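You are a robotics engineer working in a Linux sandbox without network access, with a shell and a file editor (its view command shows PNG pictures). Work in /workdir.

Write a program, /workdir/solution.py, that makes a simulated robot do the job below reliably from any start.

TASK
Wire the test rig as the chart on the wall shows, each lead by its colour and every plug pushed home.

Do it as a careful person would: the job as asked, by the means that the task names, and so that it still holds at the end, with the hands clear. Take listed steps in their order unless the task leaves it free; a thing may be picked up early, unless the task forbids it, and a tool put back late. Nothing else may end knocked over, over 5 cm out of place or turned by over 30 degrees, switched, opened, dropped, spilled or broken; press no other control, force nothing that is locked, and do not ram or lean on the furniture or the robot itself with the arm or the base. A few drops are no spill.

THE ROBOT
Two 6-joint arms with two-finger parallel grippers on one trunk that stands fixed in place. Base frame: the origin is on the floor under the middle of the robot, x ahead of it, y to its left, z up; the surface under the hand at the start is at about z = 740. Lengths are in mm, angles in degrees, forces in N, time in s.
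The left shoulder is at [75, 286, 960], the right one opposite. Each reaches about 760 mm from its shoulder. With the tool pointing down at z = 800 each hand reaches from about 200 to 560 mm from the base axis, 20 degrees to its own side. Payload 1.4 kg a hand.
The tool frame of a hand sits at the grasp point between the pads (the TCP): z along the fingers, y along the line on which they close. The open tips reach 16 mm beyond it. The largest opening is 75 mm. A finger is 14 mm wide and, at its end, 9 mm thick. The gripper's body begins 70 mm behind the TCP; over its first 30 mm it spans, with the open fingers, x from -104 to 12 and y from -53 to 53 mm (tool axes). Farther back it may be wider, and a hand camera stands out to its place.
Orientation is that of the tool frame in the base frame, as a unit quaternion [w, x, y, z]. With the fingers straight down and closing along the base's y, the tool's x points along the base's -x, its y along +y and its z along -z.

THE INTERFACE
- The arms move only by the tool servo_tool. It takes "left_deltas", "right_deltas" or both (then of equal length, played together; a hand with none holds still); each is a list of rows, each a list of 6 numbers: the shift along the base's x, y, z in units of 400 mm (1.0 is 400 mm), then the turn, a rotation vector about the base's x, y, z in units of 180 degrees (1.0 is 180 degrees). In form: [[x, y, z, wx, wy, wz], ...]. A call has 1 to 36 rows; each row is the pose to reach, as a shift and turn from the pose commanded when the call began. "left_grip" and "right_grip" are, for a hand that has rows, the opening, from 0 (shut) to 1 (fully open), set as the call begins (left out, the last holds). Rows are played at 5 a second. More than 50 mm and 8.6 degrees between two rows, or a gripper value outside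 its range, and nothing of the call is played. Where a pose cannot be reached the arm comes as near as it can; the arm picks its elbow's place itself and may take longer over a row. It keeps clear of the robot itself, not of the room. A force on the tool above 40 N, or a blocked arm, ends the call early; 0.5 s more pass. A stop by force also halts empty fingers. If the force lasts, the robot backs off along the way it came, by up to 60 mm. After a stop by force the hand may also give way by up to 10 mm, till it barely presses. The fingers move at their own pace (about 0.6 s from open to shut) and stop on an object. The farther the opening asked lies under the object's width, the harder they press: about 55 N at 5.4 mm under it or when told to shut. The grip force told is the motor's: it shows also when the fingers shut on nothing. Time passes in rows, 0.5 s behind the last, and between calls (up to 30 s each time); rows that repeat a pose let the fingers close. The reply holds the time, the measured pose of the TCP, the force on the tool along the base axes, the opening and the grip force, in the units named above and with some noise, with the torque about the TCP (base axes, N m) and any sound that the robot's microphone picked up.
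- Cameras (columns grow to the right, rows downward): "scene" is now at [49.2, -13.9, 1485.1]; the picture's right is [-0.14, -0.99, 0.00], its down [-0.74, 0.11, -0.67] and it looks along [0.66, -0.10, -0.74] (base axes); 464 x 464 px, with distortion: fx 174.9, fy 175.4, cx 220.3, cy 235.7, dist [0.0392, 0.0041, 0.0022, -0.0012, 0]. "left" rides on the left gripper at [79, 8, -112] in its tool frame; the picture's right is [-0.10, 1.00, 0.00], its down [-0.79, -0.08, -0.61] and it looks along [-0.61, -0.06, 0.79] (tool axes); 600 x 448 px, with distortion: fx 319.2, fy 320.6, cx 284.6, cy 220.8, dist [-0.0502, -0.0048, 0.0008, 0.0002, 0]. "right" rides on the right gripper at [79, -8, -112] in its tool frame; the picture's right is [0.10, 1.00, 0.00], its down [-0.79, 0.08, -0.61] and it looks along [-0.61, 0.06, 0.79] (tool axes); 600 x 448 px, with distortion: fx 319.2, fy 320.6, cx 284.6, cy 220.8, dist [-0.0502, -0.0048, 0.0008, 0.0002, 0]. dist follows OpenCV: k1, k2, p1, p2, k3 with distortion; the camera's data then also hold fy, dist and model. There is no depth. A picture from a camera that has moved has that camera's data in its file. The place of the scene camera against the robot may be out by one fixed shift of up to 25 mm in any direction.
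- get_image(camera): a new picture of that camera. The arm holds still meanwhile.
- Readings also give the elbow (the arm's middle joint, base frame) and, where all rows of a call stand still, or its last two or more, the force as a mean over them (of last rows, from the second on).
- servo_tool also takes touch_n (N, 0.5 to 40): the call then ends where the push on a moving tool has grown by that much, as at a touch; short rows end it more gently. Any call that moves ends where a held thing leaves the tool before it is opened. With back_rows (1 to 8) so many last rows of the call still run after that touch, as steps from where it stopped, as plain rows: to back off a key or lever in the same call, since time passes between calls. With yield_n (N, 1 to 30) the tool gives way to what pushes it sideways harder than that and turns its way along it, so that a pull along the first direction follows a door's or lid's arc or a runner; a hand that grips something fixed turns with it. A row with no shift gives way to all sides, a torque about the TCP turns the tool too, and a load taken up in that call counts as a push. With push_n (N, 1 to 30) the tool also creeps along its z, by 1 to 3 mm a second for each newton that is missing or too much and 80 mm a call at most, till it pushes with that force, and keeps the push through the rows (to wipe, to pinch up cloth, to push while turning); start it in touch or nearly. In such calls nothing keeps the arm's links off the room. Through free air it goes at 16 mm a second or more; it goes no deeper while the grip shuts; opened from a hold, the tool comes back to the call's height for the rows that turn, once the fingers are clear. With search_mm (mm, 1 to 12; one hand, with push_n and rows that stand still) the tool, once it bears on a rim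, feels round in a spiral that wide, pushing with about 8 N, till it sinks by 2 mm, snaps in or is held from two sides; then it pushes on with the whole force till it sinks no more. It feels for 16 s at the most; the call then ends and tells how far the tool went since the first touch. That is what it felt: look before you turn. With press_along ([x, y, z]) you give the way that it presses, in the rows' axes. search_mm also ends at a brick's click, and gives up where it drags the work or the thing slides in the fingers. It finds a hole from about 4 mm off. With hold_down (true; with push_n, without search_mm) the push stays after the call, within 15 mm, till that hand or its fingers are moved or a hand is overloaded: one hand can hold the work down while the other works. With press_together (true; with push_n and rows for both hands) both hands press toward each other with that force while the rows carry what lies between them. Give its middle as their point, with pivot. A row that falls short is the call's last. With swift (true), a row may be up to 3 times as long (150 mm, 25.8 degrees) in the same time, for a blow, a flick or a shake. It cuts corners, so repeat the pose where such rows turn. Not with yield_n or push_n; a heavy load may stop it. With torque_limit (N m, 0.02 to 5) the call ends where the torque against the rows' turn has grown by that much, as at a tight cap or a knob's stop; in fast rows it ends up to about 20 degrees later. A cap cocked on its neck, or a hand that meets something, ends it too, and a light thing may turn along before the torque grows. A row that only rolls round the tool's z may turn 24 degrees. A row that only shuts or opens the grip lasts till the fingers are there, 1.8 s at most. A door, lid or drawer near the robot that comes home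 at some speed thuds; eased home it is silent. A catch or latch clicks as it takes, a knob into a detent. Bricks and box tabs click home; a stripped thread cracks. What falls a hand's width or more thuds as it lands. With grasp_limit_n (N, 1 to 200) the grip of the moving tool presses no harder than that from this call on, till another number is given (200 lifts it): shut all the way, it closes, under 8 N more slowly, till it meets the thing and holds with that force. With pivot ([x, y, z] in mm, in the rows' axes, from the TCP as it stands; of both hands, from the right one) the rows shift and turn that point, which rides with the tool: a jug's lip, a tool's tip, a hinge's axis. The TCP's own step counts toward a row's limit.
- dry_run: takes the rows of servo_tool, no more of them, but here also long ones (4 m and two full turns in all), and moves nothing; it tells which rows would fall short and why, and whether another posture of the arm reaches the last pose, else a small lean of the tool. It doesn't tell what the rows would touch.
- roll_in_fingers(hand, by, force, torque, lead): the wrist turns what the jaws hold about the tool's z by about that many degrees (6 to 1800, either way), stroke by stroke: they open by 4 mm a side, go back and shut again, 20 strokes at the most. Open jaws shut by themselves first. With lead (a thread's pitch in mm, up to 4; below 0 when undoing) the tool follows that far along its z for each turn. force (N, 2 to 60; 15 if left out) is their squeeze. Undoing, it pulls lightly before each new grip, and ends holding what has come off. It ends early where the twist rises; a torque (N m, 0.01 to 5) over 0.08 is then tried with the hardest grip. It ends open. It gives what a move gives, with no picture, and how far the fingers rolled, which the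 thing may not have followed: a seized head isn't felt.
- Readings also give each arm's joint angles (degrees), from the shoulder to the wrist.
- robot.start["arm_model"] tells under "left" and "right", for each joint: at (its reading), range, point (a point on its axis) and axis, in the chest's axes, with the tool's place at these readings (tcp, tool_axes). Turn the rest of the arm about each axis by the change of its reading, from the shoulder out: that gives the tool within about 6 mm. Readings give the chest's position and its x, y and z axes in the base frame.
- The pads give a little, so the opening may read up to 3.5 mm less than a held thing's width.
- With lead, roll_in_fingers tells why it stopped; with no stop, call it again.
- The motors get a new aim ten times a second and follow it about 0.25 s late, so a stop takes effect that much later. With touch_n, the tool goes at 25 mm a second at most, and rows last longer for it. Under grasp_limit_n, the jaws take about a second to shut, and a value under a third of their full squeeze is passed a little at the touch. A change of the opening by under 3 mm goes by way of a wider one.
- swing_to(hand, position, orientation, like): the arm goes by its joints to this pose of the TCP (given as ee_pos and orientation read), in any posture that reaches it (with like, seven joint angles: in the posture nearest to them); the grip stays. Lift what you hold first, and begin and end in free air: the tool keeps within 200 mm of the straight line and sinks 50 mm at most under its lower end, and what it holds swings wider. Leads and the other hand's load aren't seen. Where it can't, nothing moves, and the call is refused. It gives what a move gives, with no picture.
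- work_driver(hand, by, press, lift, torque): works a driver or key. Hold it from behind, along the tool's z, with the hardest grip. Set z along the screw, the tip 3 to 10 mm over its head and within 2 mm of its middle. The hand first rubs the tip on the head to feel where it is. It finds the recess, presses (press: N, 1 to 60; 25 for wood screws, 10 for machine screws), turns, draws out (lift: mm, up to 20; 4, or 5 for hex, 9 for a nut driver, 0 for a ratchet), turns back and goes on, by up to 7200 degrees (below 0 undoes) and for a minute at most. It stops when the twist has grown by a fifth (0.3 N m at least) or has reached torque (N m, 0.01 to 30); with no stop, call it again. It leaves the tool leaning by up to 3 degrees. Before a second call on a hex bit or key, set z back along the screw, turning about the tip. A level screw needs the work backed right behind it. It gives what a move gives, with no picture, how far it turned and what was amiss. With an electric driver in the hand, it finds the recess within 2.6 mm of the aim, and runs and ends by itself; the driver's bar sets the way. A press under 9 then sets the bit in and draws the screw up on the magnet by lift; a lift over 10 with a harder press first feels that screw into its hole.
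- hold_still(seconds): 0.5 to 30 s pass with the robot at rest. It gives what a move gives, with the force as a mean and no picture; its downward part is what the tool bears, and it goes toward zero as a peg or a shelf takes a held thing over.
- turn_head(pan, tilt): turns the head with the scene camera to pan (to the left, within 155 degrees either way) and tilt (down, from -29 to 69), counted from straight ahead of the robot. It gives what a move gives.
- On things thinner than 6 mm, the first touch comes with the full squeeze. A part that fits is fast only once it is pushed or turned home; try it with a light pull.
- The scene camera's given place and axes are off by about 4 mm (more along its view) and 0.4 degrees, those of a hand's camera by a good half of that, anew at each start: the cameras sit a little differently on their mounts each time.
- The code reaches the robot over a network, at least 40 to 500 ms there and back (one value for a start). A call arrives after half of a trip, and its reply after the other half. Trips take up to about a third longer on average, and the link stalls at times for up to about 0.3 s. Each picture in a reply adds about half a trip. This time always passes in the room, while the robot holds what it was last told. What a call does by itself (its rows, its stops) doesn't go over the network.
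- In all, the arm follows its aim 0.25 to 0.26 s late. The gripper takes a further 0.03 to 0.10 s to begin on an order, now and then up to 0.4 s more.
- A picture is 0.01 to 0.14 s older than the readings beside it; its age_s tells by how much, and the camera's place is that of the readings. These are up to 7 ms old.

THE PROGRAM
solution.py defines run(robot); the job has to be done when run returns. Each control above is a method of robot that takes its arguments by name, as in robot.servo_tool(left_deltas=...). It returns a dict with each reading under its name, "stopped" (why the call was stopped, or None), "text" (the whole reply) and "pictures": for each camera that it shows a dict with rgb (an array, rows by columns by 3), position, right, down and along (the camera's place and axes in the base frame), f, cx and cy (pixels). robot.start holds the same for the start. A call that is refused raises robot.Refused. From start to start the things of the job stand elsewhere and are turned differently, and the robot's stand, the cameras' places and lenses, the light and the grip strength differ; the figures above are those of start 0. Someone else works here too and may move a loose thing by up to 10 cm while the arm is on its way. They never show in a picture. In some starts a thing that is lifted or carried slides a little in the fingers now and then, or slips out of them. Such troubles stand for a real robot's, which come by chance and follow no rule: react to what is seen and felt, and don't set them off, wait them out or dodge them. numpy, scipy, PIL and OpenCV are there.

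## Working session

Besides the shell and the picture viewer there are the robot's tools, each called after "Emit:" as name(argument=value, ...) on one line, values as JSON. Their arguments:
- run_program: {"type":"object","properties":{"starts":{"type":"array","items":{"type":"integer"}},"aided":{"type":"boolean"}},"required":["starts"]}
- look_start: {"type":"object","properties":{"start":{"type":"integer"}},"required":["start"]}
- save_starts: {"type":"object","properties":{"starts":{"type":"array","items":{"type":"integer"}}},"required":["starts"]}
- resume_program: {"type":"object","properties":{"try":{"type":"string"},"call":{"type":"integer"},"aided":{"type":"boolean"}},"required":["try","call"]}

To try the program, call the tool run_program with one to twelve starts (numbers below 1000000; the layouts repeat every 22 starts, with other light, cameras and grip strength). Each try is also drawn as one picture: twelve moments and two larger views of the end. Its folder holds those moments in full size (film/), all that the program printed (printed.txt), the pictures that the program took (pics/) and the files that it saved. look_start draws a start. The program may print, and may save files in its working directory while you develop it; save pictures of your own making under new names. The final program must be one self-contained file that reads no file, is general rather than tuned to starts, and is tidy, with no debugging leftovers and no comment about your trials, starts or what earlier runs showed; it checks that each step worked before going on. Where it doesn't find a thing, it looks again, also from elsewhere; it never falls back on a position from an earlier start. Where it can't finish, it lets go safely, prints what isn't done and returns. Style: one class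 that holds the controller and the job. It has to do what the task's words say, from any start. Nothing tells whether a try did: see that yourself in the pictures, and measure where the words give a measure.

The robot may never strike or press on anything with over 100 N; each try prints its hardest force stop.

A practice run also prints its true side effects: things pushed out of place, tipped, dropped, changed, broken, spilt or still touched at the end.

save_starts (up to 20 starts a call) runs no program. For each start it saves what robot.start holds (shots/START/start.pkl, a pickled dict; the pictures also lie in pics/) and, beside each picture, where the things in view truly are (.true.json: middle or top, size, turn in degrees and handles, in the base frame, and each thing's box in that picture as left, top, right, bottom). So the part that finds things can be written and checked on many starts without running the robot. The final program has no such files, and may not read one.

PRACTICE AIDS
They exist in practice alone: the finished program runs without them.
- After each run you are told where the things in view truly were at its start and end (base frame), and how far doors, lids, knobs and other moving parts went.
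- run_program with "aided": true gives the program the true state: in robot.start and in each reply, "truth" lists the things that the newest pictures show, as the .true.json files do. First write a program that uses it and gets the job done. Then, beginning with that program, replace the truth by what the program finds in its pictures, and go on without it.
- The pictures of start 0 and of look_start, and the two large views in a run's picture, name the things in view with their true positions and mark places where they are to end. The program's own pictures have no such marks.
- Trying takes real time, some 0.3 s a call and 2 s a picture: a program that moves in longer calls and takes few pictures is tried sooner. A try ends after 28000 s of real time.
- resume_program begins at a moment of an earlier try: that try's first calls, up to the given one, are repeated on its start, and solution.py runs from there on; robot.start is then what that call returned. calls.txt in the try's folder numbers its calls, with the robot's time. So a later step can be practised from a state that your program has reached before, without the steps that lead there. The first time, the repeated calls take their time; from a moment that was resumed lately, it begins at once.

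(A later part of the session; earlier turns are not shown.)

Emit:
run_program(starts=[50,54,55,57,58,60,63,64,59,56,44], aided=true)

```text
start 50: the program ran to its end; ended at 622 s after 292 calls; force stops 0; side effects: none; picture: runs/030_start50/film.png
truly, at the start (base frame, mm): red lead middle [207.0, 88.0, 743.0]; red plug middle [210.0, 262.0, 746.0], turned -1.0 degrees; red plug middle [204.0, -87.0, 746.0], turned 179.0 degrees; yellow lead middle [282.0, 65.0, 743.0]; yellow plug middle [269.0, 241.0, 746.0], turned 4.0 degrees; yellow plug middle [295.0, -111.0, 746.0], turned -176.0 degrees; blue lead middle [340.0, 82.0, 743.0]; blue plug middle [325.0, 258.0, 746.0], turned 5.0 degrees; blue plug middle [355.0, -94.0, 746.0], turned -175.0 degrees; green lead middle [211.0, -357.0, 743.0]; green plug middle [196.0, -181.0, 746.0], turned 5.0 degrees; green plug middle [225.0, -533.0, 746.0], turned -175.0 degrees; white lead middle [303.0, -402.0, 743.0]; white plug middle [311.0, -228.0, 746.0], turned -2.0 degrees; white plug middle [296.0, -576.0, 746.0], turned 178.0 degrees; purple lead middle [380.0, -396.0, 743.0]
truly, at the end (base frame, mm): red lead middle [379.0, 94.0, 768.0]; red plug middle [442.0, 222.0, 782.0], turned -90.0 degrees; red plug middle [444.0, -30.0, 782.0], turned -91.0 degrees; yellow lead middle [294.0, 66.0, 743.0]; yellow plug middle [270.0, 239.0, 746.0], turned 15.0 degrees; yellow plug middle [295.0, -111.0, 746.0], turned -176.0 degrees; blue lead middle [333.0, 81.0, 743.0]; blue plug middle [325.0, 258.0, 746.0], turned 5.0 degrees; blue plug middle [355.0, -94.0, 746.0], turned -168.0 degrees; green lead middle [357.0, -274.0, 768.0]; green plug middle [445.0, -190.0, 782.0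], turned -90.0 degrees; green plug middle [445.0, -358.0, 782.0], turned -91.0 degrees; white lead middle [302.0, -402.0, 743.0]; white plug middle [304.0, -228.0, 746.0], turned 0.0 degrees; white plug middle [296.0, -577.0, 746.0], turned 178.0 degrees; purple lead middle [380.0, -396.0, 743.0]
keep ['red', 'green']
red plug for BATTERY: the fingers did not get around the red plug
red plug for BATTERY: the fingers did not get around the red plug
left []
clock 622.2 calls 292 pics 100 real 547

start 54: the program ran to its end; ended at 430 s after 210 calls; force stops 0; side effects: none; picture: runs/030_start54/film.png
truly, at the start (base frame, mm): red lead middle [250.0, 184.0, 743.0]; red plug middle [248.0, 359.0, 746.0], turned 1.0 degrees; red plug middle [251.0, 9.0, 746.0], turned -179.0 degrees; yellow lead middle [292.0, 175.0, 743.0]; yellow plug middle [281.0, 350.0, 746.0], turned 4.0 degrees; yellow plug middle [304.0, -2.0, 746.0], turned -176.0 degrees; blue lead middle [391.0, 59.0, 743.0]; blue plug middle [364.0, 233.0, 746.0], turned 9.0 degrees; blue plug middle [418.0, -116.0, 746.0], turned -171.0 degrees; green lead middle [217.0, -279.0, 743.0]; green plug middle [245.0, -104.0, 746.0], turned -9.0 degrees; green plug middle [189.0, -453.0, 746.0], turned 171.0 degrees; white lead middle [372.0, -187.0, 744.0]; white plug middle [347.0, -14.0, 746.0], turned 12.0 degrees; white plug middle [417.0, -356.0, 746.0], turned -168.0 degrees; purple lead middle [388.0, -287.0, 743.0]
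truly, at the end (base frame, mm): red lead middle [250.0, 184.0, 743.0]; red plug middle [248.0, 359.0, 746.0], turned 1.0 degrees; red plug middle [251.0, 9.0, 746.0], turned -179.0 degrees; yellow lead middle [292.0, 175.0, 743.0]; yellow plug middle [281.0, 350.0, 746.0], turned 4.0 degrees; yellow plug middle [304.0, -2.0, 746.0], turned -176.0 degrees; blue lead middle [391.0, 59.0, 743.0]; blue plug middle [364.0, 233.0, 746.0], turned 9.0 degrees; blue plug middle [418.0, -116.0, 746.0], turned -171.0 degrees; green lead middle [217.0, -279.0, 743.0]; green plug middle [245.0, -104.0, 746.0], turned -9.0 degrees; green plug middle [189.0, -453.0, 746.0], turned 171.0 degrees; white lead middle [368.0, -232.0, 755.0]; white plug middle [443.0, -130.0, 783.0], turned -90.0 degrees; white plug middle [426.0, -381.0, 746.0], turned -154.0 degrees; purple lead middle [380.0, -296.0, 764.0]
keep ['purple', 'white']
purple plug for SPEAKER: the plug is not home
white plug for CAMERA: the white plug is out of reach
white plug for CAMERA: the white plug is out of reach
white plug for CAMERA: the white plug is out of reach
left [('white', ('CAMERA', -290.3, 'usb'))]
clock 430.1 calls 210 pics 69 real 381

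start 55: the program ran to its end; ended at 609 s after 298 calls; force stops 0; side effects: none; picture: runs/030_start55/film.png
truly, at the start (base frame, mm): red lead middle [215.0, 160.0, 743.0]; red plug middle [188.0, 333.0, 746.0], turned 9.0 degrees; red plug middle [243.0, -12.0, 746.0], turned -171.0 degrees; yellow lead middle [277.0, 156.0, 743.0]; yellow plug middle [277.0, 333.0, 746.0], turned 0.0 degrees; yellow plug middle [277.0, -20.0, 746.0], turned 180.0 degrees; blue lead middle [398.0, 122.0, 743.0]; blue plug middle [394.0, 298.0, 746.0], turned 1.0 degrees; blue plug middle [401.0, -55.0, 746.0], turned -179.0 degrees; green lead middle [213.0, -274.0, 743.0]; green plug middle [188.0, -99.0, 746.0], turned 8.0 degrees; green plug middle [237.0, -448.0, 746.0], turned -172.0 degrees; white lead middle [274.0, -263.0, 743.0]; white plug middle [265.0, -89.0, 746.0], turned 3.0 degrees; white plug middle [284.0, -437.0, 746.0], turned -177.0 degrees; purple lead middle [351.0, -270.0, 743.0]
truly, at the end (base frame, mm): red lead middle [271.0, 276.0, 760.0]; red plug middle [444.0, 322.0, 782.0], turned 91.0 degrees; yellow lead middle [277.0, 156.0, 743.0]; yellow plug middle [277.0, 333.0, 746.0], turned 0.0 degrees; yellow plug middle [277.0, -20.0, 746.0], turned 180.0 degrees; blue lead middle [398.0, 121.0, 743.0]; blue plug middle [394.0, 298.0, 746.0], turned 1.0 degrees; blue plug middle [402.0, -56.0, 746.0], turned -180.0 degrees; green lead middle [358.0, -174.0, 763.0]; green plug middle [445.0, -90.0, 781.0], turned -90.0 degrees; green plug middle [445.0, -258.0, 782.0], turned -90.0 degrees; white lead middle [280.0, -264.0, 743.0]; white plug middle [275.0, -92.0, 746.0], turned 7.0 degrees; white plug middle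 [284.0, -437.0, 746.0], turned -177.0 degrees; purple lead middle [346.0, -271.0, 743.0]; purple plug middle [301.0, -99.0, 747.0], turned 10.0 degrees
keep ['red', 'green']
red plug for BATTERY: the fingers did not shut on the red plug alone
While taking the hand up: the arm was stopped: out of reach
red plug for POWER: no loose red plug was found
red plug for POWER: no loose red plug was found
green plug for D: the fingers did not get around the green plug
red plug for POWER: no loose red plug was found
left [('red', ('POWER', 120.0, 'barrel'))]
clock 609.1 calls 298 pics 103 real 509

start 57: the program ran to its end; ended at 409 s after 218 calls; force stops 1, the hardest at 40 N; side effects: none; picture: runs/030_start57/film.png
truly, at the start (base frame, mm): red lead middle [217.0, 39.0, 743.0]; red plug middle [224.0, 214.0, 746.0], turned -2.0 degrees; red plug middle [210.0, -136.0, 746.0], turned 178.0 degrees; yellow lead middle [287.0, 107.0, 743.0]; yellow plug middle [275.0, 283.0, 746.0], turned 4.0 degrees; yellow plug middle [299.0, -69.0, 746.0], turned -176.0 degrees; blue lead middle [394.0, 117.0, 743.0]; blue plug middle [391.0, 293.0, 746.0], turned 1.0 degrees; blue plug middle [396.0, -59.0, 746.0], turned -179.0 degrees; green lead middle [233.0, -334.0, 743.0]; green plug middle [256.0, -159.0, 746.0], turned -8.0 degrees; green plug middle [210.0, -509.0, 746.0], turned 172.0 degrees; white lead middle [283.0, -335.0, 743.0]; white plug middle [313.0, -163.0, 746.0], turned -10.0 degrees; white plug middle [253.0, -507.0, 746.0], turned 170.0 degrees; purple lead middle [372.0, -332.0, 743.0]
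truly, at the end (base frame, mm): red lead middle [378.0, 146.0, 767.0]; red plug middle [443.0, 272.0, 782.0], turned -90.0 degrees; red plug middle [443.0, 20.0, 781.0], turned -91.0 degrees; yellow lead middle [287.0, 107.0, 743.0]; yellow plug middle [275.0, 283.0, 746.0], turned 4.0 degrees; yellow plug middle [299.0, -69.0, 746.0], turned -176.0 degrees; blue lead middle [394.0, 117.0, 743.0]; blue plug middle [391.0, 293.0, 746.0], turned 1.0 degrees; blue plug middle [396.0, -59.0, 746.0], turned -179.0 degrees; green lead middle [363.0, -225.0, 768.0]; green plug middle [445.0, -140.0, 783.0], turned -90.0 degrees; green plug middle [445.0, -308.0, 782.0], turned -90.0 degrees; white lead middle [286.0, -342.0, 743.0]; white plug middle [327.0, -174.0, 746.0], turned -13.0 degrees; white plug middle [254.0, -513.0, 746.0], turned 172.0 degrees; purple lead middle [374.0, -333.0, 743.0]
keep ['red', 'green']
green plug for SERVO: the fingers did not get around the green plug
While taking the hand up: the arm was stopped: stopped in row 1 (right hand): the force on the tool passed its limit at 40 N (the readings are from after the stop); the commanded pose is now the measured one
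left []
clock 408.6 calls 218 pics 70 real 357

start 58: the program ran to its end; ended at 615 s after 248 calls; force stops 0; side effects: none; picture: runs/030_start58/film.png
truly, at the start (base frame, mm): red lead middle [199.0, 175.0, 743.0]; red plug middle [211.0, 349.0, 746.0], turned -4.0 degrees; red plug middle [186.0, 1.0, 746.0], turned 176.0 degrees; yellow lead middle [360.0, 115.0, 744.0]; yellow plug middle [312.0, 285.0, 746.0], turned 16.0 degrees; yellow plug middle [408.0, -55.0, 746.0], turned -164.0 degrees; blue lead middle [371.0, 163.0, 743.0]; blue plug middle [387.0, 339.0, 746.0], turned -5.0 degrees; blue plug middle [354.0, -11.0, 746.0], turned 177.0 degrees; green lead middle [240.0, -270.0, 743.0]; green plug middle [228.0, -93.0, 746.0], turned 4.0 degrees; green plug middle [252.0, -445.0, 746.0], turned -176.0 degrees; white lead middle [306.0, -232.0, 743.0]; white plug middle [304.0, -57.0, 746.0], turned 1.0 degrees; white plug middle [309.0, -406.0, 746.0], turned -179.0 degrees; purple lead middle [351.0, -294.0, 743.0]
truly, at the end (base frame, mm): red lead middle [376.0, 195.0, 769.0]; red plug middle [443.0, 322.0, 782.0], turned -89.0 degrees; red plug middle [444.0, 71.0, 782.0], turned -91.0 degrees; yellow lead middle [383.0, 110.0, 771.0]; yellow plug middle [445.0, 240.0, 782.0], turned -90.0 degrees; yellow plug middle [445.0, -10.0, 783.0], turned -91.0 degrees; blue lead middle [369.0, 164.0, 743.0]; blue plug middle [387.0, 339.0, 746.0], turned -5.0 degrees; blue plug middle [354.0, -11.0, 746.0], turned -180.0 degrees; green lead middle [359.0, -175.0, 764.0]; green plug middle [445.0, -90.0, 783.0], turned -89.0 degrees; green plug middle [445.0, -258.0, 782.0], turned -90.0 degrees; white lead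 middle [306.0, -232.0, 743.0]; white plug middle [304.0, -57.0, 746.0], turned 1.0 degrees; white plug middle [309.0, -406.0, 746.0], turned -179.0 degrees; purple lead middle [351.0, -294.0, 743.0]
keep ['red', 'yellow', 'green']
left []
clock 614.3 calls 248 pics 73 real 491

start 60: the program ran to its end; ended at 762 s after 382 calls; force stops 0; side effects: none; picture: runs/030_start60/film.png
truly, at the start (base frame, mm): red lead middle [207.0, 85.0, 743.0]; red plug middle [219.0, 259.0, 746.0], turned -4.0 degrees; red plug middle [194.0, -90.0, 746.0], turned 176.0 degrees; yellow lead middle [290.0, 142.0, 743.0]; yellow plug middle [313.0, 316.0, 746.0], turned -7.0 degrees; yellow plug middle [267.0, -34.0, 746.0], turned 173.0 degrees; blue lead middle [399.0, 124.0, 743.0]; blue plug middle [410.0, 300.0, 746.0], turned -4.0 degrees; blue plug middle [387.0, -52.0, 746.0], turned 176.0 degrees; green lead middle [230.0, -343.0, 743.0]; green plug middle [243.0, -167.0, 746.0], turned -4.0 degrees; white lead middle [365.0, -236.0, 744.0]; white plug middle [317.0, -69.0, 746.0], turned 16.0 degrees; white plug middle [415.0, -403.0, 747.0], turned -163.0 degrees; purple lead middle [382.0, -319.0, 743.0]; purple plug middle [382.0, -144.0, 746.0], turned 1.0 degrees
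truly, at the end (base frame, mm): red lead middle [379.0, 146.0, 769.0]; red plug middle [444.0, 272.0, 782.0], turned -90.0 degrees; red plug middle [444.0, 20.0, 782.0], turned -90.0 degrees; yellow lead middle [290.0, 142.0, 743.0]; yellow plug middle [313.0, 316.0, 746.0], turned -7.0 degrees; yellow plug middle [267.0, -34.0, 746.0], turned 173.0 degrees; blue lead middle [399.0, 124.0, 743.0]; blue plug middle [410.0, 300.0, 746.0], turned -4.0 degrees; blue plug middle [387.0, -52.0, 746.0], turned 176.0 degrees; green lead middle [308.0, -174.0, 754.0]; green plug middle [445.0, -140.0, 783.0], turned -90.0 degrees; green plug middle [322.0, -241.0, 749.0], turned -75.0 degrees; white lead middle [368.0, -288.0, 761.0]; white plug middle [443.0, -180.0, 782.0], turned -89.0 degrees; white plug middle [443.0, -389.0, 782.0], turned -91.0 degrees; purple lead middle [378.0, -311.0, 743.0]
keep ['red', 'green', 'white']
green plug for SERVO: the green plug does not come to lie well
green plug for SERVO: the green plug does not come to lie well
green plug for SERVO: the fingers did not get around the green plug
left [('green', ('SERVO', -208.5, 'square'))]
clock 761.7 calls 382 pics 121 real 635

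start 63: the program ran to its end; ended at 529 s after 233 calls; force stops 0; side effects: none; picture: runs/030_start63/film.png
truly, at the start (base frame, mm): red lead middle [227.0, 189.0, 743.0]; red plug middle [244.0, 363.0, 746.0], turned -6.0 degrees; red plug middle [210.0, 15.0, 746.0], turned 174.0 degrees; yellow lead middle [355.0, 115.0, 747.0]; yellow plug middle [310.0, 287.0, 746.0], turned 15.0 degrees; yellow plug middle [399.0, -55.0, 746.0], turned -165.0 degrees; blue lead middle [369.0, 192.0, 743.0]; blue plug middle [356.0, 368.0, 746.0], turned 4.0 degrees; blue plug middle [381.0, 16.0, 746.0], turned -176.0 degrees; green lead middle [218.0, -258.0, 743.0]; green plug middle [247.0, -84.0, 746.0], turned -10.0 degrees; green plug middle [189.0, -432.0, 746.0], turned 170.0 degrees; white lead middle [304.0, -178.0, 743.0]; white plug middle [327.0, -5.0, 746.0], turned -7.0 degrees; white plug middle [281.0, -351.0, 746.0], turned 173.0 degrees; purple lead middle [355.0, -251.0, 743.0]
truly, at the end (base frame, mm): red lead middle [378.0, 195.0, 767.0]; red plug middle [444.0, 322.0, 782.0], turned -89.0 degrees; red plug middle [444.0, 70.0, 782.0], turned -90.0 degrees; yellow lead middle [355.0, 115.0, 747.0]; yellow plug middle [310.0, 287.0, 746.0], turned 15.0 degrees; yellow plug middle [399.0, -55.0, 746.0], turned -165.0 degrees; blue lead middle [369.0, 192.0, 743.0]; blue plug middle [356.0, 368.0, 746.0], turned 4.0 degrees; blue plug middle [381.0, 16.0, 746.0], turned -176.0 degrees; green lead middle [304.0, -186.0, 755.0]; green plug middle [185.0, -57.0, 746.0], turned 38.0 degrees; green plug middle [445.0, -258.0, 783.0], turned -89.0 degrees; white lead middle [318.0, -188.0, 743.0]; white plug middle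 [328.0, -15.0, 746.0], turned 6.0 degrees; white plug middle [279.0, -358.0, 746.0], turned 166.0 degrees; purple lead middle [381.0, -298.0, 760.0]
keep ['red', 'green', 'purple']
green plug for D: the green plug is not where it was seen
green plug for D: the green plug is not where it was seen
green plug for D: the green plug is not where it was seen
left [('green', ('D', -40.0, 'square'))]
clock 529.2 calls 233 pics 70 real 424

start 64: the program ran to its end; ended at 589 s after 291 calls; force stops 0; side effects: none; picture: runs/030_start64/film.png
truly, at the start (base frame, mm): red lead middle [241.0, 193.0, 743.0]; red plug middle [252.0, 367.0, 746.0], turned -4.0 degrees; red plug middle [230.0, 19.0, 746.0], turned 176.0 degrees; yellow lead middle [194.0, 86.0, 743.0]; yellow plug middle [204.0, 262.0, 746.0], turned -3.0 degrees; yellow plug middle [184.0, -91.0, 746.0], turned 177.0 degrees; blue lead middle [324.0, 154.0, 743.0]; blue plug middle [345.0, 329.0, 746.0], turned -7.0 degrees; blue plug middle [302.0, -22.0, 746.0], turned 173.0 degrees; green lead middle [240.0, -247.0, 743.0]; green plug middle [254.0, -71.0, 746.0], turned -5.0 degrees; green plug middle [226.0, -422.0, 746.0], turned 175.0 degrees; white lead middle [333.0, -187.0, 743.0]; white plug middle [345.0, -13.0, 746.0], turned -4.0 degrees; white plug middle [321.0, -361.0, 746.0], turned 176.0 degrees; purple lead middle [407.0, -185.0, 743.0]
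truly, at the end (base frame, mm): red lead middle [380.0, 195.0, 766.0]; red plug middle [444.0, 322.0, 782.0], turned -89.0 degrees; red plug middle [444.0, 70.0, 782.0], turned -90.0 degrees; yellow lead middle [377.0, 115.0, 771.0]; yellow plug middle [445.0, 240.0, 782.0], turned -90.0 degrees; yellow plug middle [445.0, -10.0, 783.0], turned -90.0 degrees; blue lead middle [325.0, 153.0, 743.0]; blue plug middle [346.0, 326.0, 746.0], turned -3.0 degrees; blue plug middle [302.0, -22.0, 746.0], turned 173.0 degrees; green lead middle [359.0, -175.0, 763.0]; green plug middle [445.0, -90.0, 782.0], turned -89.0 degrees; green plug middle [445.0, -258.0, 782.0], turned -90.0 degrees; white lead middle [329.0, -188.0, 743.0]; white plug middle [345.0, -13.0, 746.0], turned -4.0 degrees; white plug middle [319.0, -362.0, 746.0], turned -175.0 degrees; purple lead middle [382.0, -298.0, 763.0]
keep ['red', 'yellow', 'green', 'purple']
left []
clock 588.6 calls 291 pics 84 real 491

start 59: the program ran to its end; ended at 351 s after 169 calls; force stops 0; side effects: none; picture: runs/030_start59/film.png
truly, at the start (base frame, mm): red lead middle [265.0, 150.0, 743.0]; red plug middle [292.0, 322.0, 746.0], turned -9.0 degrees; red plug middle [238.0, -23.0, 746.0], turned 171.0 degrees; yellow lead middle [346.0, 197.0, 743.0]; yellow plug middle [355.0, 373.0, 746.0], turned -3.0 degrees; yellow plug middle [337.0, 21.0, 746.0], turned 177.0 degrees; blue lead middle [436.0, 82.0, 743.0]; blue plug middle [409.0, 256.0, 746.0], turned 9.0 degrees; blue plug middle [463.0, -93.0, 746.0], turned -171.0 degrees; green lead middle [328.0, -185.0, 746.0]; green plug middle [394.0, -21.0, 746.0], turned -21.0 degrees; green plug middle [268.0, -351.0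, 746.0], turned 159.0 degrees; white lead middle [345.0, -269.0, 743.0]; white plug middle [366.0, -96.0, 746.0], turned -7.0 degrees; white plug middle [324.0, -442.0, 746.0], turned 173.0 degrees; purple lead middle [431.0, -269.0, 743.0]
truly, at the end (base frame, mm): red lead middle [428.0, 196.0, 769.0]; red plug middle [494.0, 322.0, 782.0], turned -89.0 degrees; red plug middle [494.0, 71.0, 782.0], turned -92.0 degrees; yellow lead middle [346.0, 197.0, 743.0]; yellow plug middle [355.0, 373.0, 746.0], turned -3.0 degrees; yellow plug middle [337.0, 21.0, 746.0], turned 177.0 degrees; blue lead middle [436.0, 82.0, 743.0]; blue plug middle [409.0, 256.0, 746.0], turned 9.0 degrees; blue plug middle [463.0, -93.0, 746.0], turned -171.0 degrees; green lead middle [405.0, -222.0, 751.0]; green plug middle [375.0, -81.0, 747.0], turned 47.0 degrees; green plug middle [293.0, -320.0, 746.0], turned 103.0 degrees; white lead middle [416.0, -246.0, 754.0]; white plug middle [423.0, -132.0, 751.0], turned 114.0 degrees; white plug middle [494.0, -340.0, 782.0], turned -91.0 degrees; purple lead middle [426.0, -269.0, 742.0]
keep ['red', 'white']
white plug for USB: the white plug does not sit right in the fingers
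white plug for USB: the white plug is out of reach
white plug for USB: the white plug is out of reach
left [('white', ('USB', -80.0, 'usb'))]
clock 351.4 calls 169 pics 51 real 351

start 56: the program ran to its end; ended at 394 s after 163 calls; force stops 0; side effects: none; picture: runs/030_start56/film.png
truly, at the start (base frame, mm): red lead middle [312.0, 125.0, 743.0]; red plug middle [326.0, 299.0, 746.0], turned -5.0 degrees; red plug middle [298.0, -50.0, 746.0], turned 175.0 degrees; yellow lead middle [364.0, 155.0, 743.0]; yellow plug middle [364.0, 332.0, 746.0], turned 0.0 degrees; yellow plug middle [364.0, -21.0, 746.0], turned -180.0 degrees; blue lead middle [416.0, 148.0, 743.0]; blue plug middle [421.0, 325.0, 746.0], turned -2.0 degrees; blue plug middle [411.0, -28.0, 746.0], turned 178.0 degrees; green lead middle [342.0, -291.0, 743.0]; green plug middle [346.0, -115.0, 746.0], turned -1.0 degrees; green plug middle [339.0, -467.0, 746.0], turned 179.0 degrees; white lead middle [449.0, -264.0, 743.0]; white plug middle [394.0, -99.0, 746.0], turned 19.0 degrees; white plug middle [507.0, -429.0, 746.0], turned -161.0 degrees; purple lead middle [451.0, -184.0, 743.0]
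truly, at the end (base frame, mm): red lead middle [312.0, 125.0, 743.0]; red plug middle [326.0, 299.0, 746.0], turned -5.0 degrees; red plug middle [298.0, -50.0, 746.0], turned 175.0 degrees; yellow lead middle [477.0, 116.0, 769.0]; yellow plug middle [545.0, 240.0, 782.0], turned -90.0 degrees; yellow plug middle [545.0, -9.0, 782.0], turned -91.0 degrees; blue lead middle [397.0, 143.0, 743.0]; blue plug middle [417.0, 319.0, 746.0], turned -12.0 degrees; blue plug middle [410.0, -33.0, 746.0], turned -169.0 degrees; green lead middle [342.0, -291.0, 743.0]; green plug middle [346.0, -115.0, 746.0], turned -1.0 degrees; green plug middle [339.0, -467.0, 746.0], turned 179.0 degrees; white lead middle [466.0, -237.0, 767.0]; white plug middle [543.0, -130.0, 783.0], turned -90.0 degrees; white plug middle [543.0, -340.0, 782.0], turned -90.0 degrees; purple lead middle [451.0, -184.0, 743.0]
keep ['white']
left []
clock 394.1 calls 163 pics 50 real 324

start 44: the program ran to its end; ended at 377 s after 162 calls; force stops 0; side effects: none; picture: runs/030_start44/film.png
truly, at the start (base frame, mm): red lead middle [342.0, 127.0, 743.0]; red plug middle [334.0, 302.0, 746.0], turned 2.0 degrees; red plug middle [350.0, -47.0, 746.0], turned -178.0 degrees; yellow lead middle [383.0, 130.0, 743.0]; yellow plug middle [369.0, 306.0, 746.0], turned 5.0 degrees; yellow plug middle [397.0, -46.0, 746.0], turned -175.0 degrees; blue lead middle [479.0, 109.0, 743.0]; blue plug middle [479.0, 286.0, 746.0], turned 0.0 degrees; blue plug middle [478.0, -67.0, 746.0], turned 180.0 degrees; green lead middle [313.0, -274.0, 743.0]; green plug middle [295.0, -99.0, 746.0], turned 6.0 degrees; green plug middle [330.0, -450.0, 746.0], turned -174.0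 degrees; white lead middle [394.0, -335.0, 743.0]; white plug middle [411.0, -161.0, 746.0], turned -6.0 degrees; white plug middle [376.0, -509.0, 746.0], turned 174.0 degrees; purple lead middle [457.0, -315.0, 743.0]
truly, at the end (base frame, mm): red lead middle [326.0, 124.0, 743.0]; red plug middle [334.0, 298.0, 747.0], turned -6.0 degrees; red plug middle [349.0, -49.0, 747.0], turned -167.0 degrees; yellow lead middle [477.0, 65.0, 771.0]; yellow plug middle [545.0, 190.0, 782.0], turned -90.0 degrees; yellow plug middle [545.0, -60.0, 783.0], turned -91.0 degrees; blue lead middle [479.0, 109.0, 743.0]; blue plug middle [479.0, 286.0, 746.0], turned 0.0 degrees; blue plug middle [478.0, -67.0, 746.0], turned 180.0 degrees; green lead middle [313.0, -274.0, 743.0]; green plug middle [295.0, -99.0, 746.0], turned 6.0 degrees; green plug middle [330.0, -450.0, 746.0], turned -174.0 degrees; white lead middle [466.0, -287.0, 766.0]; white plug middle [543.0, -180.0, 783.0], turned -90.0 degrees; white plug middle [543.0, -390.0, 782.0], turned -90.0 degrees; purple lead middle [457.0, -315.0, 743.0]
keep ['white']
left []
clock 376.3 calls 162 pics 50 real 332
```

```bash
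cd /workdir; cat lg.sh; cat t3.py; cat off.py; for r in 50 55; do echo "#### $r"; grep -v -E "push|rig |trimmed|before|held|gap|inspect|heard" runs/030_start$r/log.txt | cut -c1-200; done
```

```text
#!/bin/bash
# lg.sh RUN from to : the log between two pictures
awk -F'/' -v a=$2 -v b=$3 '{split($2,p," "); if ($0 ~ /^ *[0-9]+\//) k=p[1]+0; if (k>=a && k<=b) print}' runs/$1/log.txt | cut -c1-${4:-140}
from off import *
from tools import mont
L=record(sys.argv[1]); P=[(k['camera'],r) for n,k,r in L if n=='get_image']; ims=[]
for j in eval(sys.argv[2]):
    c,r=P[j]; i=cv2.imdecode(np.frombuffer(r['pictures'][c]['rgb'],np.uint8),1)[:,:,::-1]
    i=np.ascontiguousarray((255*((i if c=='scene' else i[::-1,::-1])[:448]/255)**.7).astype(np.uint8)); cv2.putText(i,str(j),(5,30),0,1,(0,255,255),2); ims.append(i)
cv2.imwrite('tmp/a.png',mont(ims,3 if len(ims)>4 else 2,0.7 if len(ims)>4 else 1))
import pickle, numpy as np, cv2, importlib, sys
np.set_printoptions(precision=2,suppress=True,linewidth=170)
class Fake:
    class Refused(Exception): pass
    def __init__(s,start): s.start=start
def start(n): return pickle.load(open(f'/workdir/shots/{n}/start.pkl','rb'))
def record(run):
    import glob
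    return [x for f in sorted(glob.glob(f'/workdir/runs/{run}/rec*.pkl')) for x in pickle.load(open(f,'rb'))]
def rec(run):
    L=record(run)
    for n,k,r in L:
        for p in r.get('pictures',{}).values():
            p['rgb']=cv2.imdecode(np.frombuffer(p['rgb'],np.uint8),1)
    return L
class Replay:
    """answers picture requests from a record, in order"""
    class Refused(Exception): pass
    def __init__(s,run):
        s.L=rec(run); s.start=s.L[0][2]; s.i=0
        s.pics=[i for i,(n,k,r) in enumerate(s.L) if n=='get_image']; s.k=0
    def turn_head(s,**k): pass
    def get_image(s,camera):
        i=s.pics[s.k]; s.k+=1; s.i=i
        assert s.L[i][1]['camera']==camera,(s.L[i][1],camera)
        return s.L[i][2]
    def sync(s,w,k=None):
        if k is not None: s.k=k
        i=s.pics[s.k]; c=s.L[i][1]['camera']
        for j in range(i,-1,-1):
            if 'left_ee_pos' in s.L[j][2]: w.reply=s.L[j][2]; break
        for a in w.arms.values(): w.take_reply(a,w.reply)
        return w.arms.get(c)
def bgr(view,g=0.7): return np.ascontiguousarray((255*(view.rgb/255)**g).astype(np.uint8)[:,:,::-1])
def draw(w,view,pts=None,scale=2,flip=True,col=(0,255,255),im=None):
    if im is None: im=cv2.resize(bgr(view),None,fx=scale,fy=scale,interpolation=cv2.INTER_CUBIC)
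    if pts is None: pts=w.rig_edges[:,:3]
    for u,v in w.pixels(view,pts):
        if abs(u)<2000 and abs(v)<2000: cv2.circle(im,(int((u+.5)*scale*8),int((v+.5)*scale*8)),6,col,-1,cv2.LINE_AA,3)
    return np.ascontiguousarray(im[::-1,::-1]) if flip else im
def load():
    g={}; exec(open('/workdir/part1.py').read()+open('/workdir/part2.py').read()+open('/workdir/dev.py').read(),g); return g
class Moment:
    """the controller as it was just before picture k of a run"""
    def __init__(s,run,g):
        s.L=record(run); s.snaps=dict(pickle.load(open(f'/workdir/runs/{run}/snaps.pkl','rb'))); s.g=g
        s.pics=[i for i,(n,k,r) in enumerate(s.L) if n=='get_image']; s.start=s.L[0][2]
    def reply(s,k):
        r=dict(s.L[s.pics[k]][2]); r['pictures']={c:dict(p,rgb=cv2.imdecode(np.frombuffer(p['rgb'],np.uint8),1)) for c,p in r['pictures'].items()}; return r
    def get_image(s,camera): s.last=s.reply(s.k); return s.last
    def at(s,k):
        if not hasattr(s,'w'): s.w=s.g['RigWiring'](Fake(s.start if 'arm_model' in s.start and 'left' in s.start['pictures'] else start(0)))
        w=s.w; w.__dict__.update(pickle.loads(s.snaps[k])); s.k=k; old(w); w.robot=SimpleNamespace(get_image=s.get_image,last=s.reply(k))
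        a=w.arms[s.L[s.pics[k]][1]['camera']]; return w,a,w.look(a)
from types import SimpleNamespace

def old(w):
    for a in w.arms.values():
        if not hasattr(a,'link'):
            a.link=a.q; st=w.state.copy(); w.state[a.lasting]-=w.offset(a,a.q)-st[a.lasting]-st[a.passing]
#### 50
  10/  3 chart ['red', 'blue', 'yellow', None, 'green', 'white', 'purple'] ['red', 'yellow', 'blue', 'green', 'white', 'purple']
  31/ 13 base [-443.7 151.1 -777.9 -2.1] {'red': [('[-253 64]', -92, np.float64(1.05)), ('[-250 414]', 86, np.float64(1.02))], 'yellow': [('[-161 40]', -85, np.float64(1.06)), ('[-190 391]', 95, np.fl
## keep ['red', 'green']
  31/ 13 ===== red BATTERY clock 62.9 real 61
  33/ 14 seen red [-250 414] [('[-250 413]', 86, np.float64(1.04))]
  33/ 14 turning red
  35/ 15   with left hold [29 12 -132] to [-90 282] 40
  37/ 16   hover [-252.8 412.3 -37.2] 89 1.16 0.98
  39/ 17   at 14 [-252.9 412.6 -37.2] 89 0.9 miss [3.3 5.5 14.3]
  41/ 18   at 0 [-253.9 413.3 -36.6] 90 0.8 miss [3.1 3.0 11.7]
  43/ 19   at 12 [-253.3 413.1 -36.4] 91 0.95 miss [2.8 3.7 12.8]
  45/ 20   at 0 [-253.0 412.1 -36.4] 92 0.85 miss [2.3 3.6 11.6]
  47/ 21   at 12 [-253.1 412.4 -36.5] 92 0.95 miss [2.3 4.1 13.2]
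  49/ 22   at 0 [-252.1 412.3 -38.4] 93 0.94 miss [1.7 4.6 14.7]
## red plug for BATTERY: the fingers did not get around the red plug
  51/ 22 ===== red BATTERY clock 95.7 real 103
  53/ 23 seen red [-250 413] [('[-250 412]', 94, np.float64(1.01))]
  53/ 23 turning red
  55/ 24   with left hold [31 10 -142] to [-90 282] 40
  57/ 25   hover [-251.9 411.6 -37.3] 93 1.1 0.79
  59/ 26   at 14 [-253.1 411.4 -37.0] 93 0.92 miss [2.3 1.3 12.5]
  61/ 27   at 0 [-254.0 412.7 -36.5] 93 0.97 miss [2.0 0.7 11.2]
  63/ 28   at 12 [-254.0 412.6 -36.6] 93 0.86 miss [2.4 0.9 11.3]
  65/ 29   at 0 [-252.5 412.6 -36.8] 93 0.95 miss [1.9 1.0 10.9]
  67/ 30   at 12 [-253.3 413.5 -36.8] 93 0.92 miss [2.0 1.2 12.3]
  69/ 31   at 0 [-252.2 413.3 -38.6] 92 0.97 miss [1.7 1.6 13.3]
## red plug for BATTERY: the fingers did not get around the red plug
  71/ 31 ===== red POWER clock 127.7 real 136
  73/ 32 seen red [-253 64] [('[-253 62]', -95, np.float64(1.0))]
  73/ 32 turning red
  75/ 33   with right hold [-31 10 142] to [-90 150] -40
  78/ 34   hover [-250.6 65.3 -36.3] -91 1.16 0.97
  80/ 35   at 14 [-251.0 65.3 -35.6] -91 0.95 miss [-1.3 0.5 14.7]
  82/ 36   at 0 [-249.4 65.4 -34.8] -90 0.89 miss [0.5 -1.9 4.8]
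  84/ 37   at 12 [-251.1 66.3 -34.6] -92 0.89 miss [0.2 3.2 8.3]
  86/ 38   at 0 [-248.0 67.4 -33.7] -91 0.89 miss [-0.1 -1.3 4.3]
  88/ 39   at 12 [-248.4 67.5 -33.9] -93 0.85 miss [-0.0 2.1 5.8]
  90/ 40   at 0 [-247.7 67.0 -33.6] -93 0.97 miss [-0.0 -0.3 4.1]
  91/ 40   width 11.2 58.6
  99/ 41 seen red [-90 150] [('[-86 143]', -35, np.float64(1.03))]
  99/ 41 taking red left [0 -45 0]
 101/ 42   hover [-79.4 136.7 -38.5] -36 1.02 0.78
 103/ 43   at 14 [-80.6 137.3 -35.0] -36 0.93 miss [1.7 -1.2 11.8]
 105/ 44   at 0 [-80.5 137.7 -34.6] -36 0.85 miss [-0.4 -0.2 1.5]
 106/ 44   width 11.3 59.0
 112/ 46   again [-7.2 0.7 -0.9]
 130/ 49   width 11.4 58.9
 137/ 50 ===== green SERVO clock 277.0 real 270
 140/ 51 seen green [-232 -383] [('[-234 -382]', -86, np.float64(1.12))]
 140/ 51 turning green
 142/ 52   with right hold [0 0 12] to [-120 -238] -60
 144/ 53   hover [-237.5 -380.5 -35.4] -86 1.07 0.62
 146/ 54   at 14 [-237.1 -380.2 -35.0] -85 0.89 miss [-1.2 -1.7 13.3]
 148/ 55   at 0 [-236.9 -379.4 -34.4] -85 0.79 miss [-3.4 -0.4 -0.1]
 150/ 56   at 12 [-237.5 -379.5 -34.1] -85 0.84 miss [0.8 1.3 11.7]
 152/ 57   at 0 [-237.5 -379.7 -33.7] -85 0.85 miss [0.9 -1.7 0.1]
 153/ 57   width 15.6 58.6
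 159/ 58 seen green [-120 -238] [('[-114 -240]', -30, np.float64(1.11))]
 159/ 58 taking green right [0 -45 0]
 161/ 59   hover [-111.7 -241.1 -36.5] -30 1.09 0.94
 163/ 60   at 14 [-113.7 -240.2 -35.4] -30 0.91 miss [-1.4 -0.1 10.7]
 165/ 61   at 0 [-114.5 -240.2 -35.4] -30 0.97 miss [-3.4 -0.5 -1.1]
 167/ 62   at 12 [-114.4 -240.1 -34.9] -30 0.84 miss [4.4 1.3 12.7]
 169/ 63   at 0 [-114.8 -240.0 -35.1] -30 0.84 miss [1.2 0.4 -1.0]
 170/ 63   width 15.3 59.0
 188/ 66 ===== green D clock 381.1 real 357
 190/ 67 seen green [-261 -32] [('[-268 -14]', 106, np.float64(1.15))]
 190/ 67 turning green
 192/ 68   with right hold [18 7 -134] to [-120 -10] 90
 194/ 69   hover [-262.9 -12.5 -36.8] 91 0.84 0.34
 196/ 70   at 14 [-262.9 -12.5 -36.8] 91 None miss [1.0 -4.6 14.2]
 198/ 71   at 0 [-262.9 -12.5 -36.8] 91 None miss [2.1 -5.2 2.0]
 200/ 72   at 12 [-262.9 -12.5 -36.8] 91 None miss [-0.5 -4.2 9.9]
 202/ 73   at 0 [-262.9 -12.5 -36.8] 91 None miss [-0.2 -3.8 2.0]
 203/ 73   width 15.7 58.9
 210/ 74 seen green [-120 -10] [('[-121 -2]', 77, np.float64(1.13))]
 210/ 74 taking green right [0 -45 0]
 212/ 75   hover [-120.8 -3.2 -35.2] 77 1.1 0.89
 214/ 76   at 14 [-120.4 -4.0 -33.7] 77 0.91 miss [0.3 1.2 9.5]
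 216/ 77   at 0 [-120.5 -3.6 -34.1] 77 0.93 miss [-0.9 -0.2 0.1]
 217/ 77   width 15.6 59.3
 233/ 80 ===== red BATTERY clock 482.2 real 438
 242/ 84 seen red [-238 396] [('[-232 359]', 108, np.float64(0.99))]
 242/ 84 turning red
 244/ 85   with left hold [20 4 -155] to [-90 282] 40
 246/ 86   hover [-230.9 359.9 -37.9] 109 1.08 0.72
 248/ 87   at 14 [-230.9 359.5 -38.0] 108 0.75 miss [1.3 2.1 14.6]
 250/ 88   at 0 [-230.9 359.3 -37.9] 108 0.71 miss [2.6 1.8 6.1]
 252/ 89   at 12 [-230.6 358.3 -37.5] 109 0.7 miss [-2.2 -2.5 9.0]
 254/ 90   at 0 [-231.6 356.4 -36.7] 110 0.63 miss [-2.1 -4.6 4.3]
 256/ 91   at 12 [-230.4 356.3 -36.5] 111 0.66 miss [-0.9 0.6 5.5]
 258/ 92   at 0 [-230.0 356.8 -36.7] 111 0.69 miss [-1.1 0.7 3.9]
 259/ 92   width 11.2 58.6
 266/ 93 seen red [-90 282] [('[-88 286]', 38, np.float64(1.08))]
 266/ 93 taking red left [0 -45 0]
 268/ 94   hover [-85.2 287.5 -36.3] 37 1.01 0.67
 270/ 95   at 14 [-83.6 289.7 -35.5] 38 0.78 miss [-2.6 2.1 12.3]
 272/ 96   at 0 [-83.3 290.1 -34.9] 38 0.87 miss [-1.1 0.7 1.6]
 273/ 96   width 11.1 58.9
## left []
## clock 622.2 calls 292 pics 100 real 547
#### 55
  10/  3 chart ['red', 'blue', 'yellow', None, 'green', 'white', 'purple'] ['red', 'yellow', 'blue', 'green', 'white', 'purple']
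  31/ 13 base [-464.9 49.1 -781.2 0.7] {'red': [('[-269 384]', 99, np.float64(1.15)), ('[-214 37]', -82, np.float64(1.12))], 'yellow': [('[-179 384]', 88, np.float64(1.14)), ('[-180 31]', -90, np.floa
## keep ['red', 'green']
  31/ 13 ===== red BATTERY clock 60.3 real 58
  33/ 14 seen red [-269 384] [('[-269 385]', 99, np.float64(1.17))]
  33/ 14 turning red
  35/ 15   with left hold [27 14 -123] to [-120 342] 60
  37/ 16   hover [-269.5 383.6 -37.1] 99 1.16 0.91
  39/ 17   at 14 [-269.7 383.5 -37.0] 99 0.96 miss [0.3 2.9 14.3]
  41/ 18   at 0 [-272.5 382.5 -36.9] 99 0.55 miss [0.6 -1.3 4.2]
  43/ 19   at 12 [-270.2 382.9 -36.9] 99 0.91 miss [-0.6 3.8 8.2]
  45/ 20   at 0 [-272.3 382.1 -36.9] 100 0.84 miss [-0.0 0.6 3.9]
  46/ 20   width 0.1 39.6
## red plug for BATTERY: the fingers did not shut on the red plug alone
   !! ["left hand out of reach, approached as far as the arm can: row 1 (row 1: the arm can't take that pose from this posture; short by 0.0 mm and 3.0 degrees)"]
## While taking the hand up: the arm was stopped: out of reach
  48/ 20 ===== red BATTERY clock 86.1 real 91
  50/ 21 seen red [-269 385] []
  52/ 22 seen red [-250 330] []
  54/ 23 seen red [-100 330] []
  56/ 24 seen red [-250 110] [('[-232 54]', -88, np.float64(1.12))]
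  58/ 25 seen red [-100 110] [('[-232 54]', -88, np.float64(1.12))]
  60/ 26 seen red [-250 -110] [('[-232 54]', -88, np.float64(1.12))]
  62/ 27 seen red [-100 -110] [('[-232 54]', -88, np.float64(1.12))]
  66/ 28 seen red [-250 -330] [('[-232 54]', -88, np.float64(1.12))]
  68/ 29 seen red [-100 -330] [('[-232 54]', -88, np.float64(1.12))]
  68/ 29 taking red left [-4 -45 -9]
  72/ 30   hover [-233.7 50.4 -36.3] -89 1.02 0.84
  74/ 31   at 14 [-234.2 51.2 -34.7] -89 0.93 miss [2.0 -1.0 10.9]
  76/ 32   at 0 [-234.0 51.1 -34.2] -89 0.89 miss [1.6 1.2 0.2]
  77/ 32   width 11.2 51.0
  93/ 35 ===== red POWER clock 176.1 real 169
  95/ 36 seen red [-150 120] []
  97/ 37 seen red [-100 110] []
  99/ 38 seen red [-249 110] []
 101/ 39 seen red [-100 330] []
 103/ 40 seen red [-249 330] []
 105/ 41 seen red [-100 -110] []
 107/ 42 seen red [-249 -110] []
 111/ 43 seen red [-100 -330] []
 113/ 44 seen red [-249 -330] []
## red plug for POWER: no loose red plug was found
 115/ 44 ===== red POWER clock 214.8 real 197
 119/ 45 seen red [-150 120] []
 121/ 46 seen red [-100 110] []
 123/ 47 seen red [-249 110] []
 125/ 48 seen red [-100 330] []
 127/ 49 seen red [-249 330] []
 129/ 50 seen red [-100 -110] []
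 131/ 51 seen red [-249 -110] []
 135/ 52 seen red [-100 -330] []
 137/ 53 seen red [-249 -330] []
## red plug for POWER: no loose red plug was found
 139/ 53 ===== green SERVO clock 258.8 real 226
 141/ 54 seen green [-220 -399] [('[-220 -398]', -82, np.float64(1.16))]
 141/ 54 taking green right [-4 -45 -9]
 143/ 55   hover [-216.3 -400.8 -35.2] -82 1.06 0.85
 145/ 56   at 14 [-217.2 -401.1 -34.1] -82 0.7 miss [1.0 -1.6 12.2]
 147/ 57   at 0 [-216.8 -401.1 -35.2] -82 0.81 miss [0.4 -1.4 0.4]
 148/ 57   width 16.0 50.6
 161/ 61   again [-5.7 0.3 -5.4]
 180/ 64   width 15.6 50.9
 188/ 65 ===== green D clock 373.9 real 329
 190/ 66 seen green [-269 -47] [('[-276 -11]', 115, np.float64(1.06))]
 190/ 66 turning green
 192/ 67   with left hold [27 14 -123] to [-90 -40] 20
 196/ 68   hover [-278.0 -10.1 -37.1] 116 1.14 0.91
 198/ 69   at 14 [-277.8 -10.5 -36.9] 116 0.91 miss [0.3 0.2 14.3]
 200/ 70   at 0 [-276.8 -12.1 -36.4] 116 0.64 miss [2.4 0.0 6.3]
 202/ 71   at 12 [-277.0 -12.8 -36.1] 117 0.87 miss [0.2 -0.6 8.2]
 204/ 72   at 0 [-276.2 -15.3 -36.0] 117 0.62 miss [2.3 -0.4 5.8]
 206/ 73   at 12 [-276.5 -17.4 -35.7] 117 0.73 miss [1.7 -1.0 6.3]
 208/ 74   at 0 [-275.9 -19.1 -35.6] 117 0.77 miss [1.8 -0.8 6.1]
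## green plug for D: the fingers did not get around the green plug
 210/ 74 ===== green D clock 413.6 real 367
 214/ 75 seen green [-276 -11] [('[-278 -23]', 121, np.float64(1.1))]
 214/ 75 turning green
 216/ 76   with left hold [27 14 -123] to [-90 -40] 20
 220/ 77   hover [-278.6 -22.6 -37.2] 121 1.11 0.83
 222/ 78   at 14 [-278.4 -23.1 -37.7] 121 0.61 miss [0.2 1.0 13.3]
 224/ 79   at 0 [-278.5 -23.8 -35.6] 120 0.41 miss [0.6 0.2 5.6]
 226/ 80   at 12 [-278.5 -25.8 -36.0] 121 0.81 miss [0.5 -0.2 9.2]
 228/ 81   at 0 [-278.5 -25.8 -36.0] 121 None miss [-1.1 1.5 6.1]
 230/ 82   at 12 [-278.5 -25.8 -36.0] 121 None miss [-0.9 1.3 5.5]
 232/ 83   at 0 [-279.2 -26.5 -33.9] 120 0.42 miss [-1.6 0.6 3.6]
 233/ 83   width 15.8 50.8
 243/ 84 seen green [-90 -40] [('[-71 -32]', 24, np.float64(1.05))]
 243/ 84 taking green right [0 -45 0]
 245/ 85   hover [-67.0 -30.6 -32.6] 23 1.06 0.72
 247/ 86   at 14 [-68.3 -31.8 -30.6] 23 0.62 miss [1.9 1.0 10.5]
 249/ 87   at 0 [-69.5 -32.0 -29.8] 23 0.66 miss [0.3 0.3 -0.8]
 250/ 87   width 15.7 50.8
 266/ 90 ===== red POWER clock 535.4 real 467
 277/ 94 seen red [-150 120] []
 279/ 95 seen red [-100 110] []
 281/ 96 seen red [-249 110] []
 283/ 97 seen red [-100 330] []
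 285/ 98 seen red [-249 330] []
 287/ 99 seen red [-100 -110] []
 289/100 seen red [-249 -110] []
 293/101 seen red [-100 -330] []
 295/102 seen red [-249 -330] []
## red plug for POWER: no loose red plug was found
## left [('red', ('POWER', 120.0, 'barrel'))]
## clock 609.1 calls 298 pics 103 real 509
```

```bash
cd /workdir && python t3.py 030_start55 "[14,16,18,20,21,22]"
```

```text
(no output)
```

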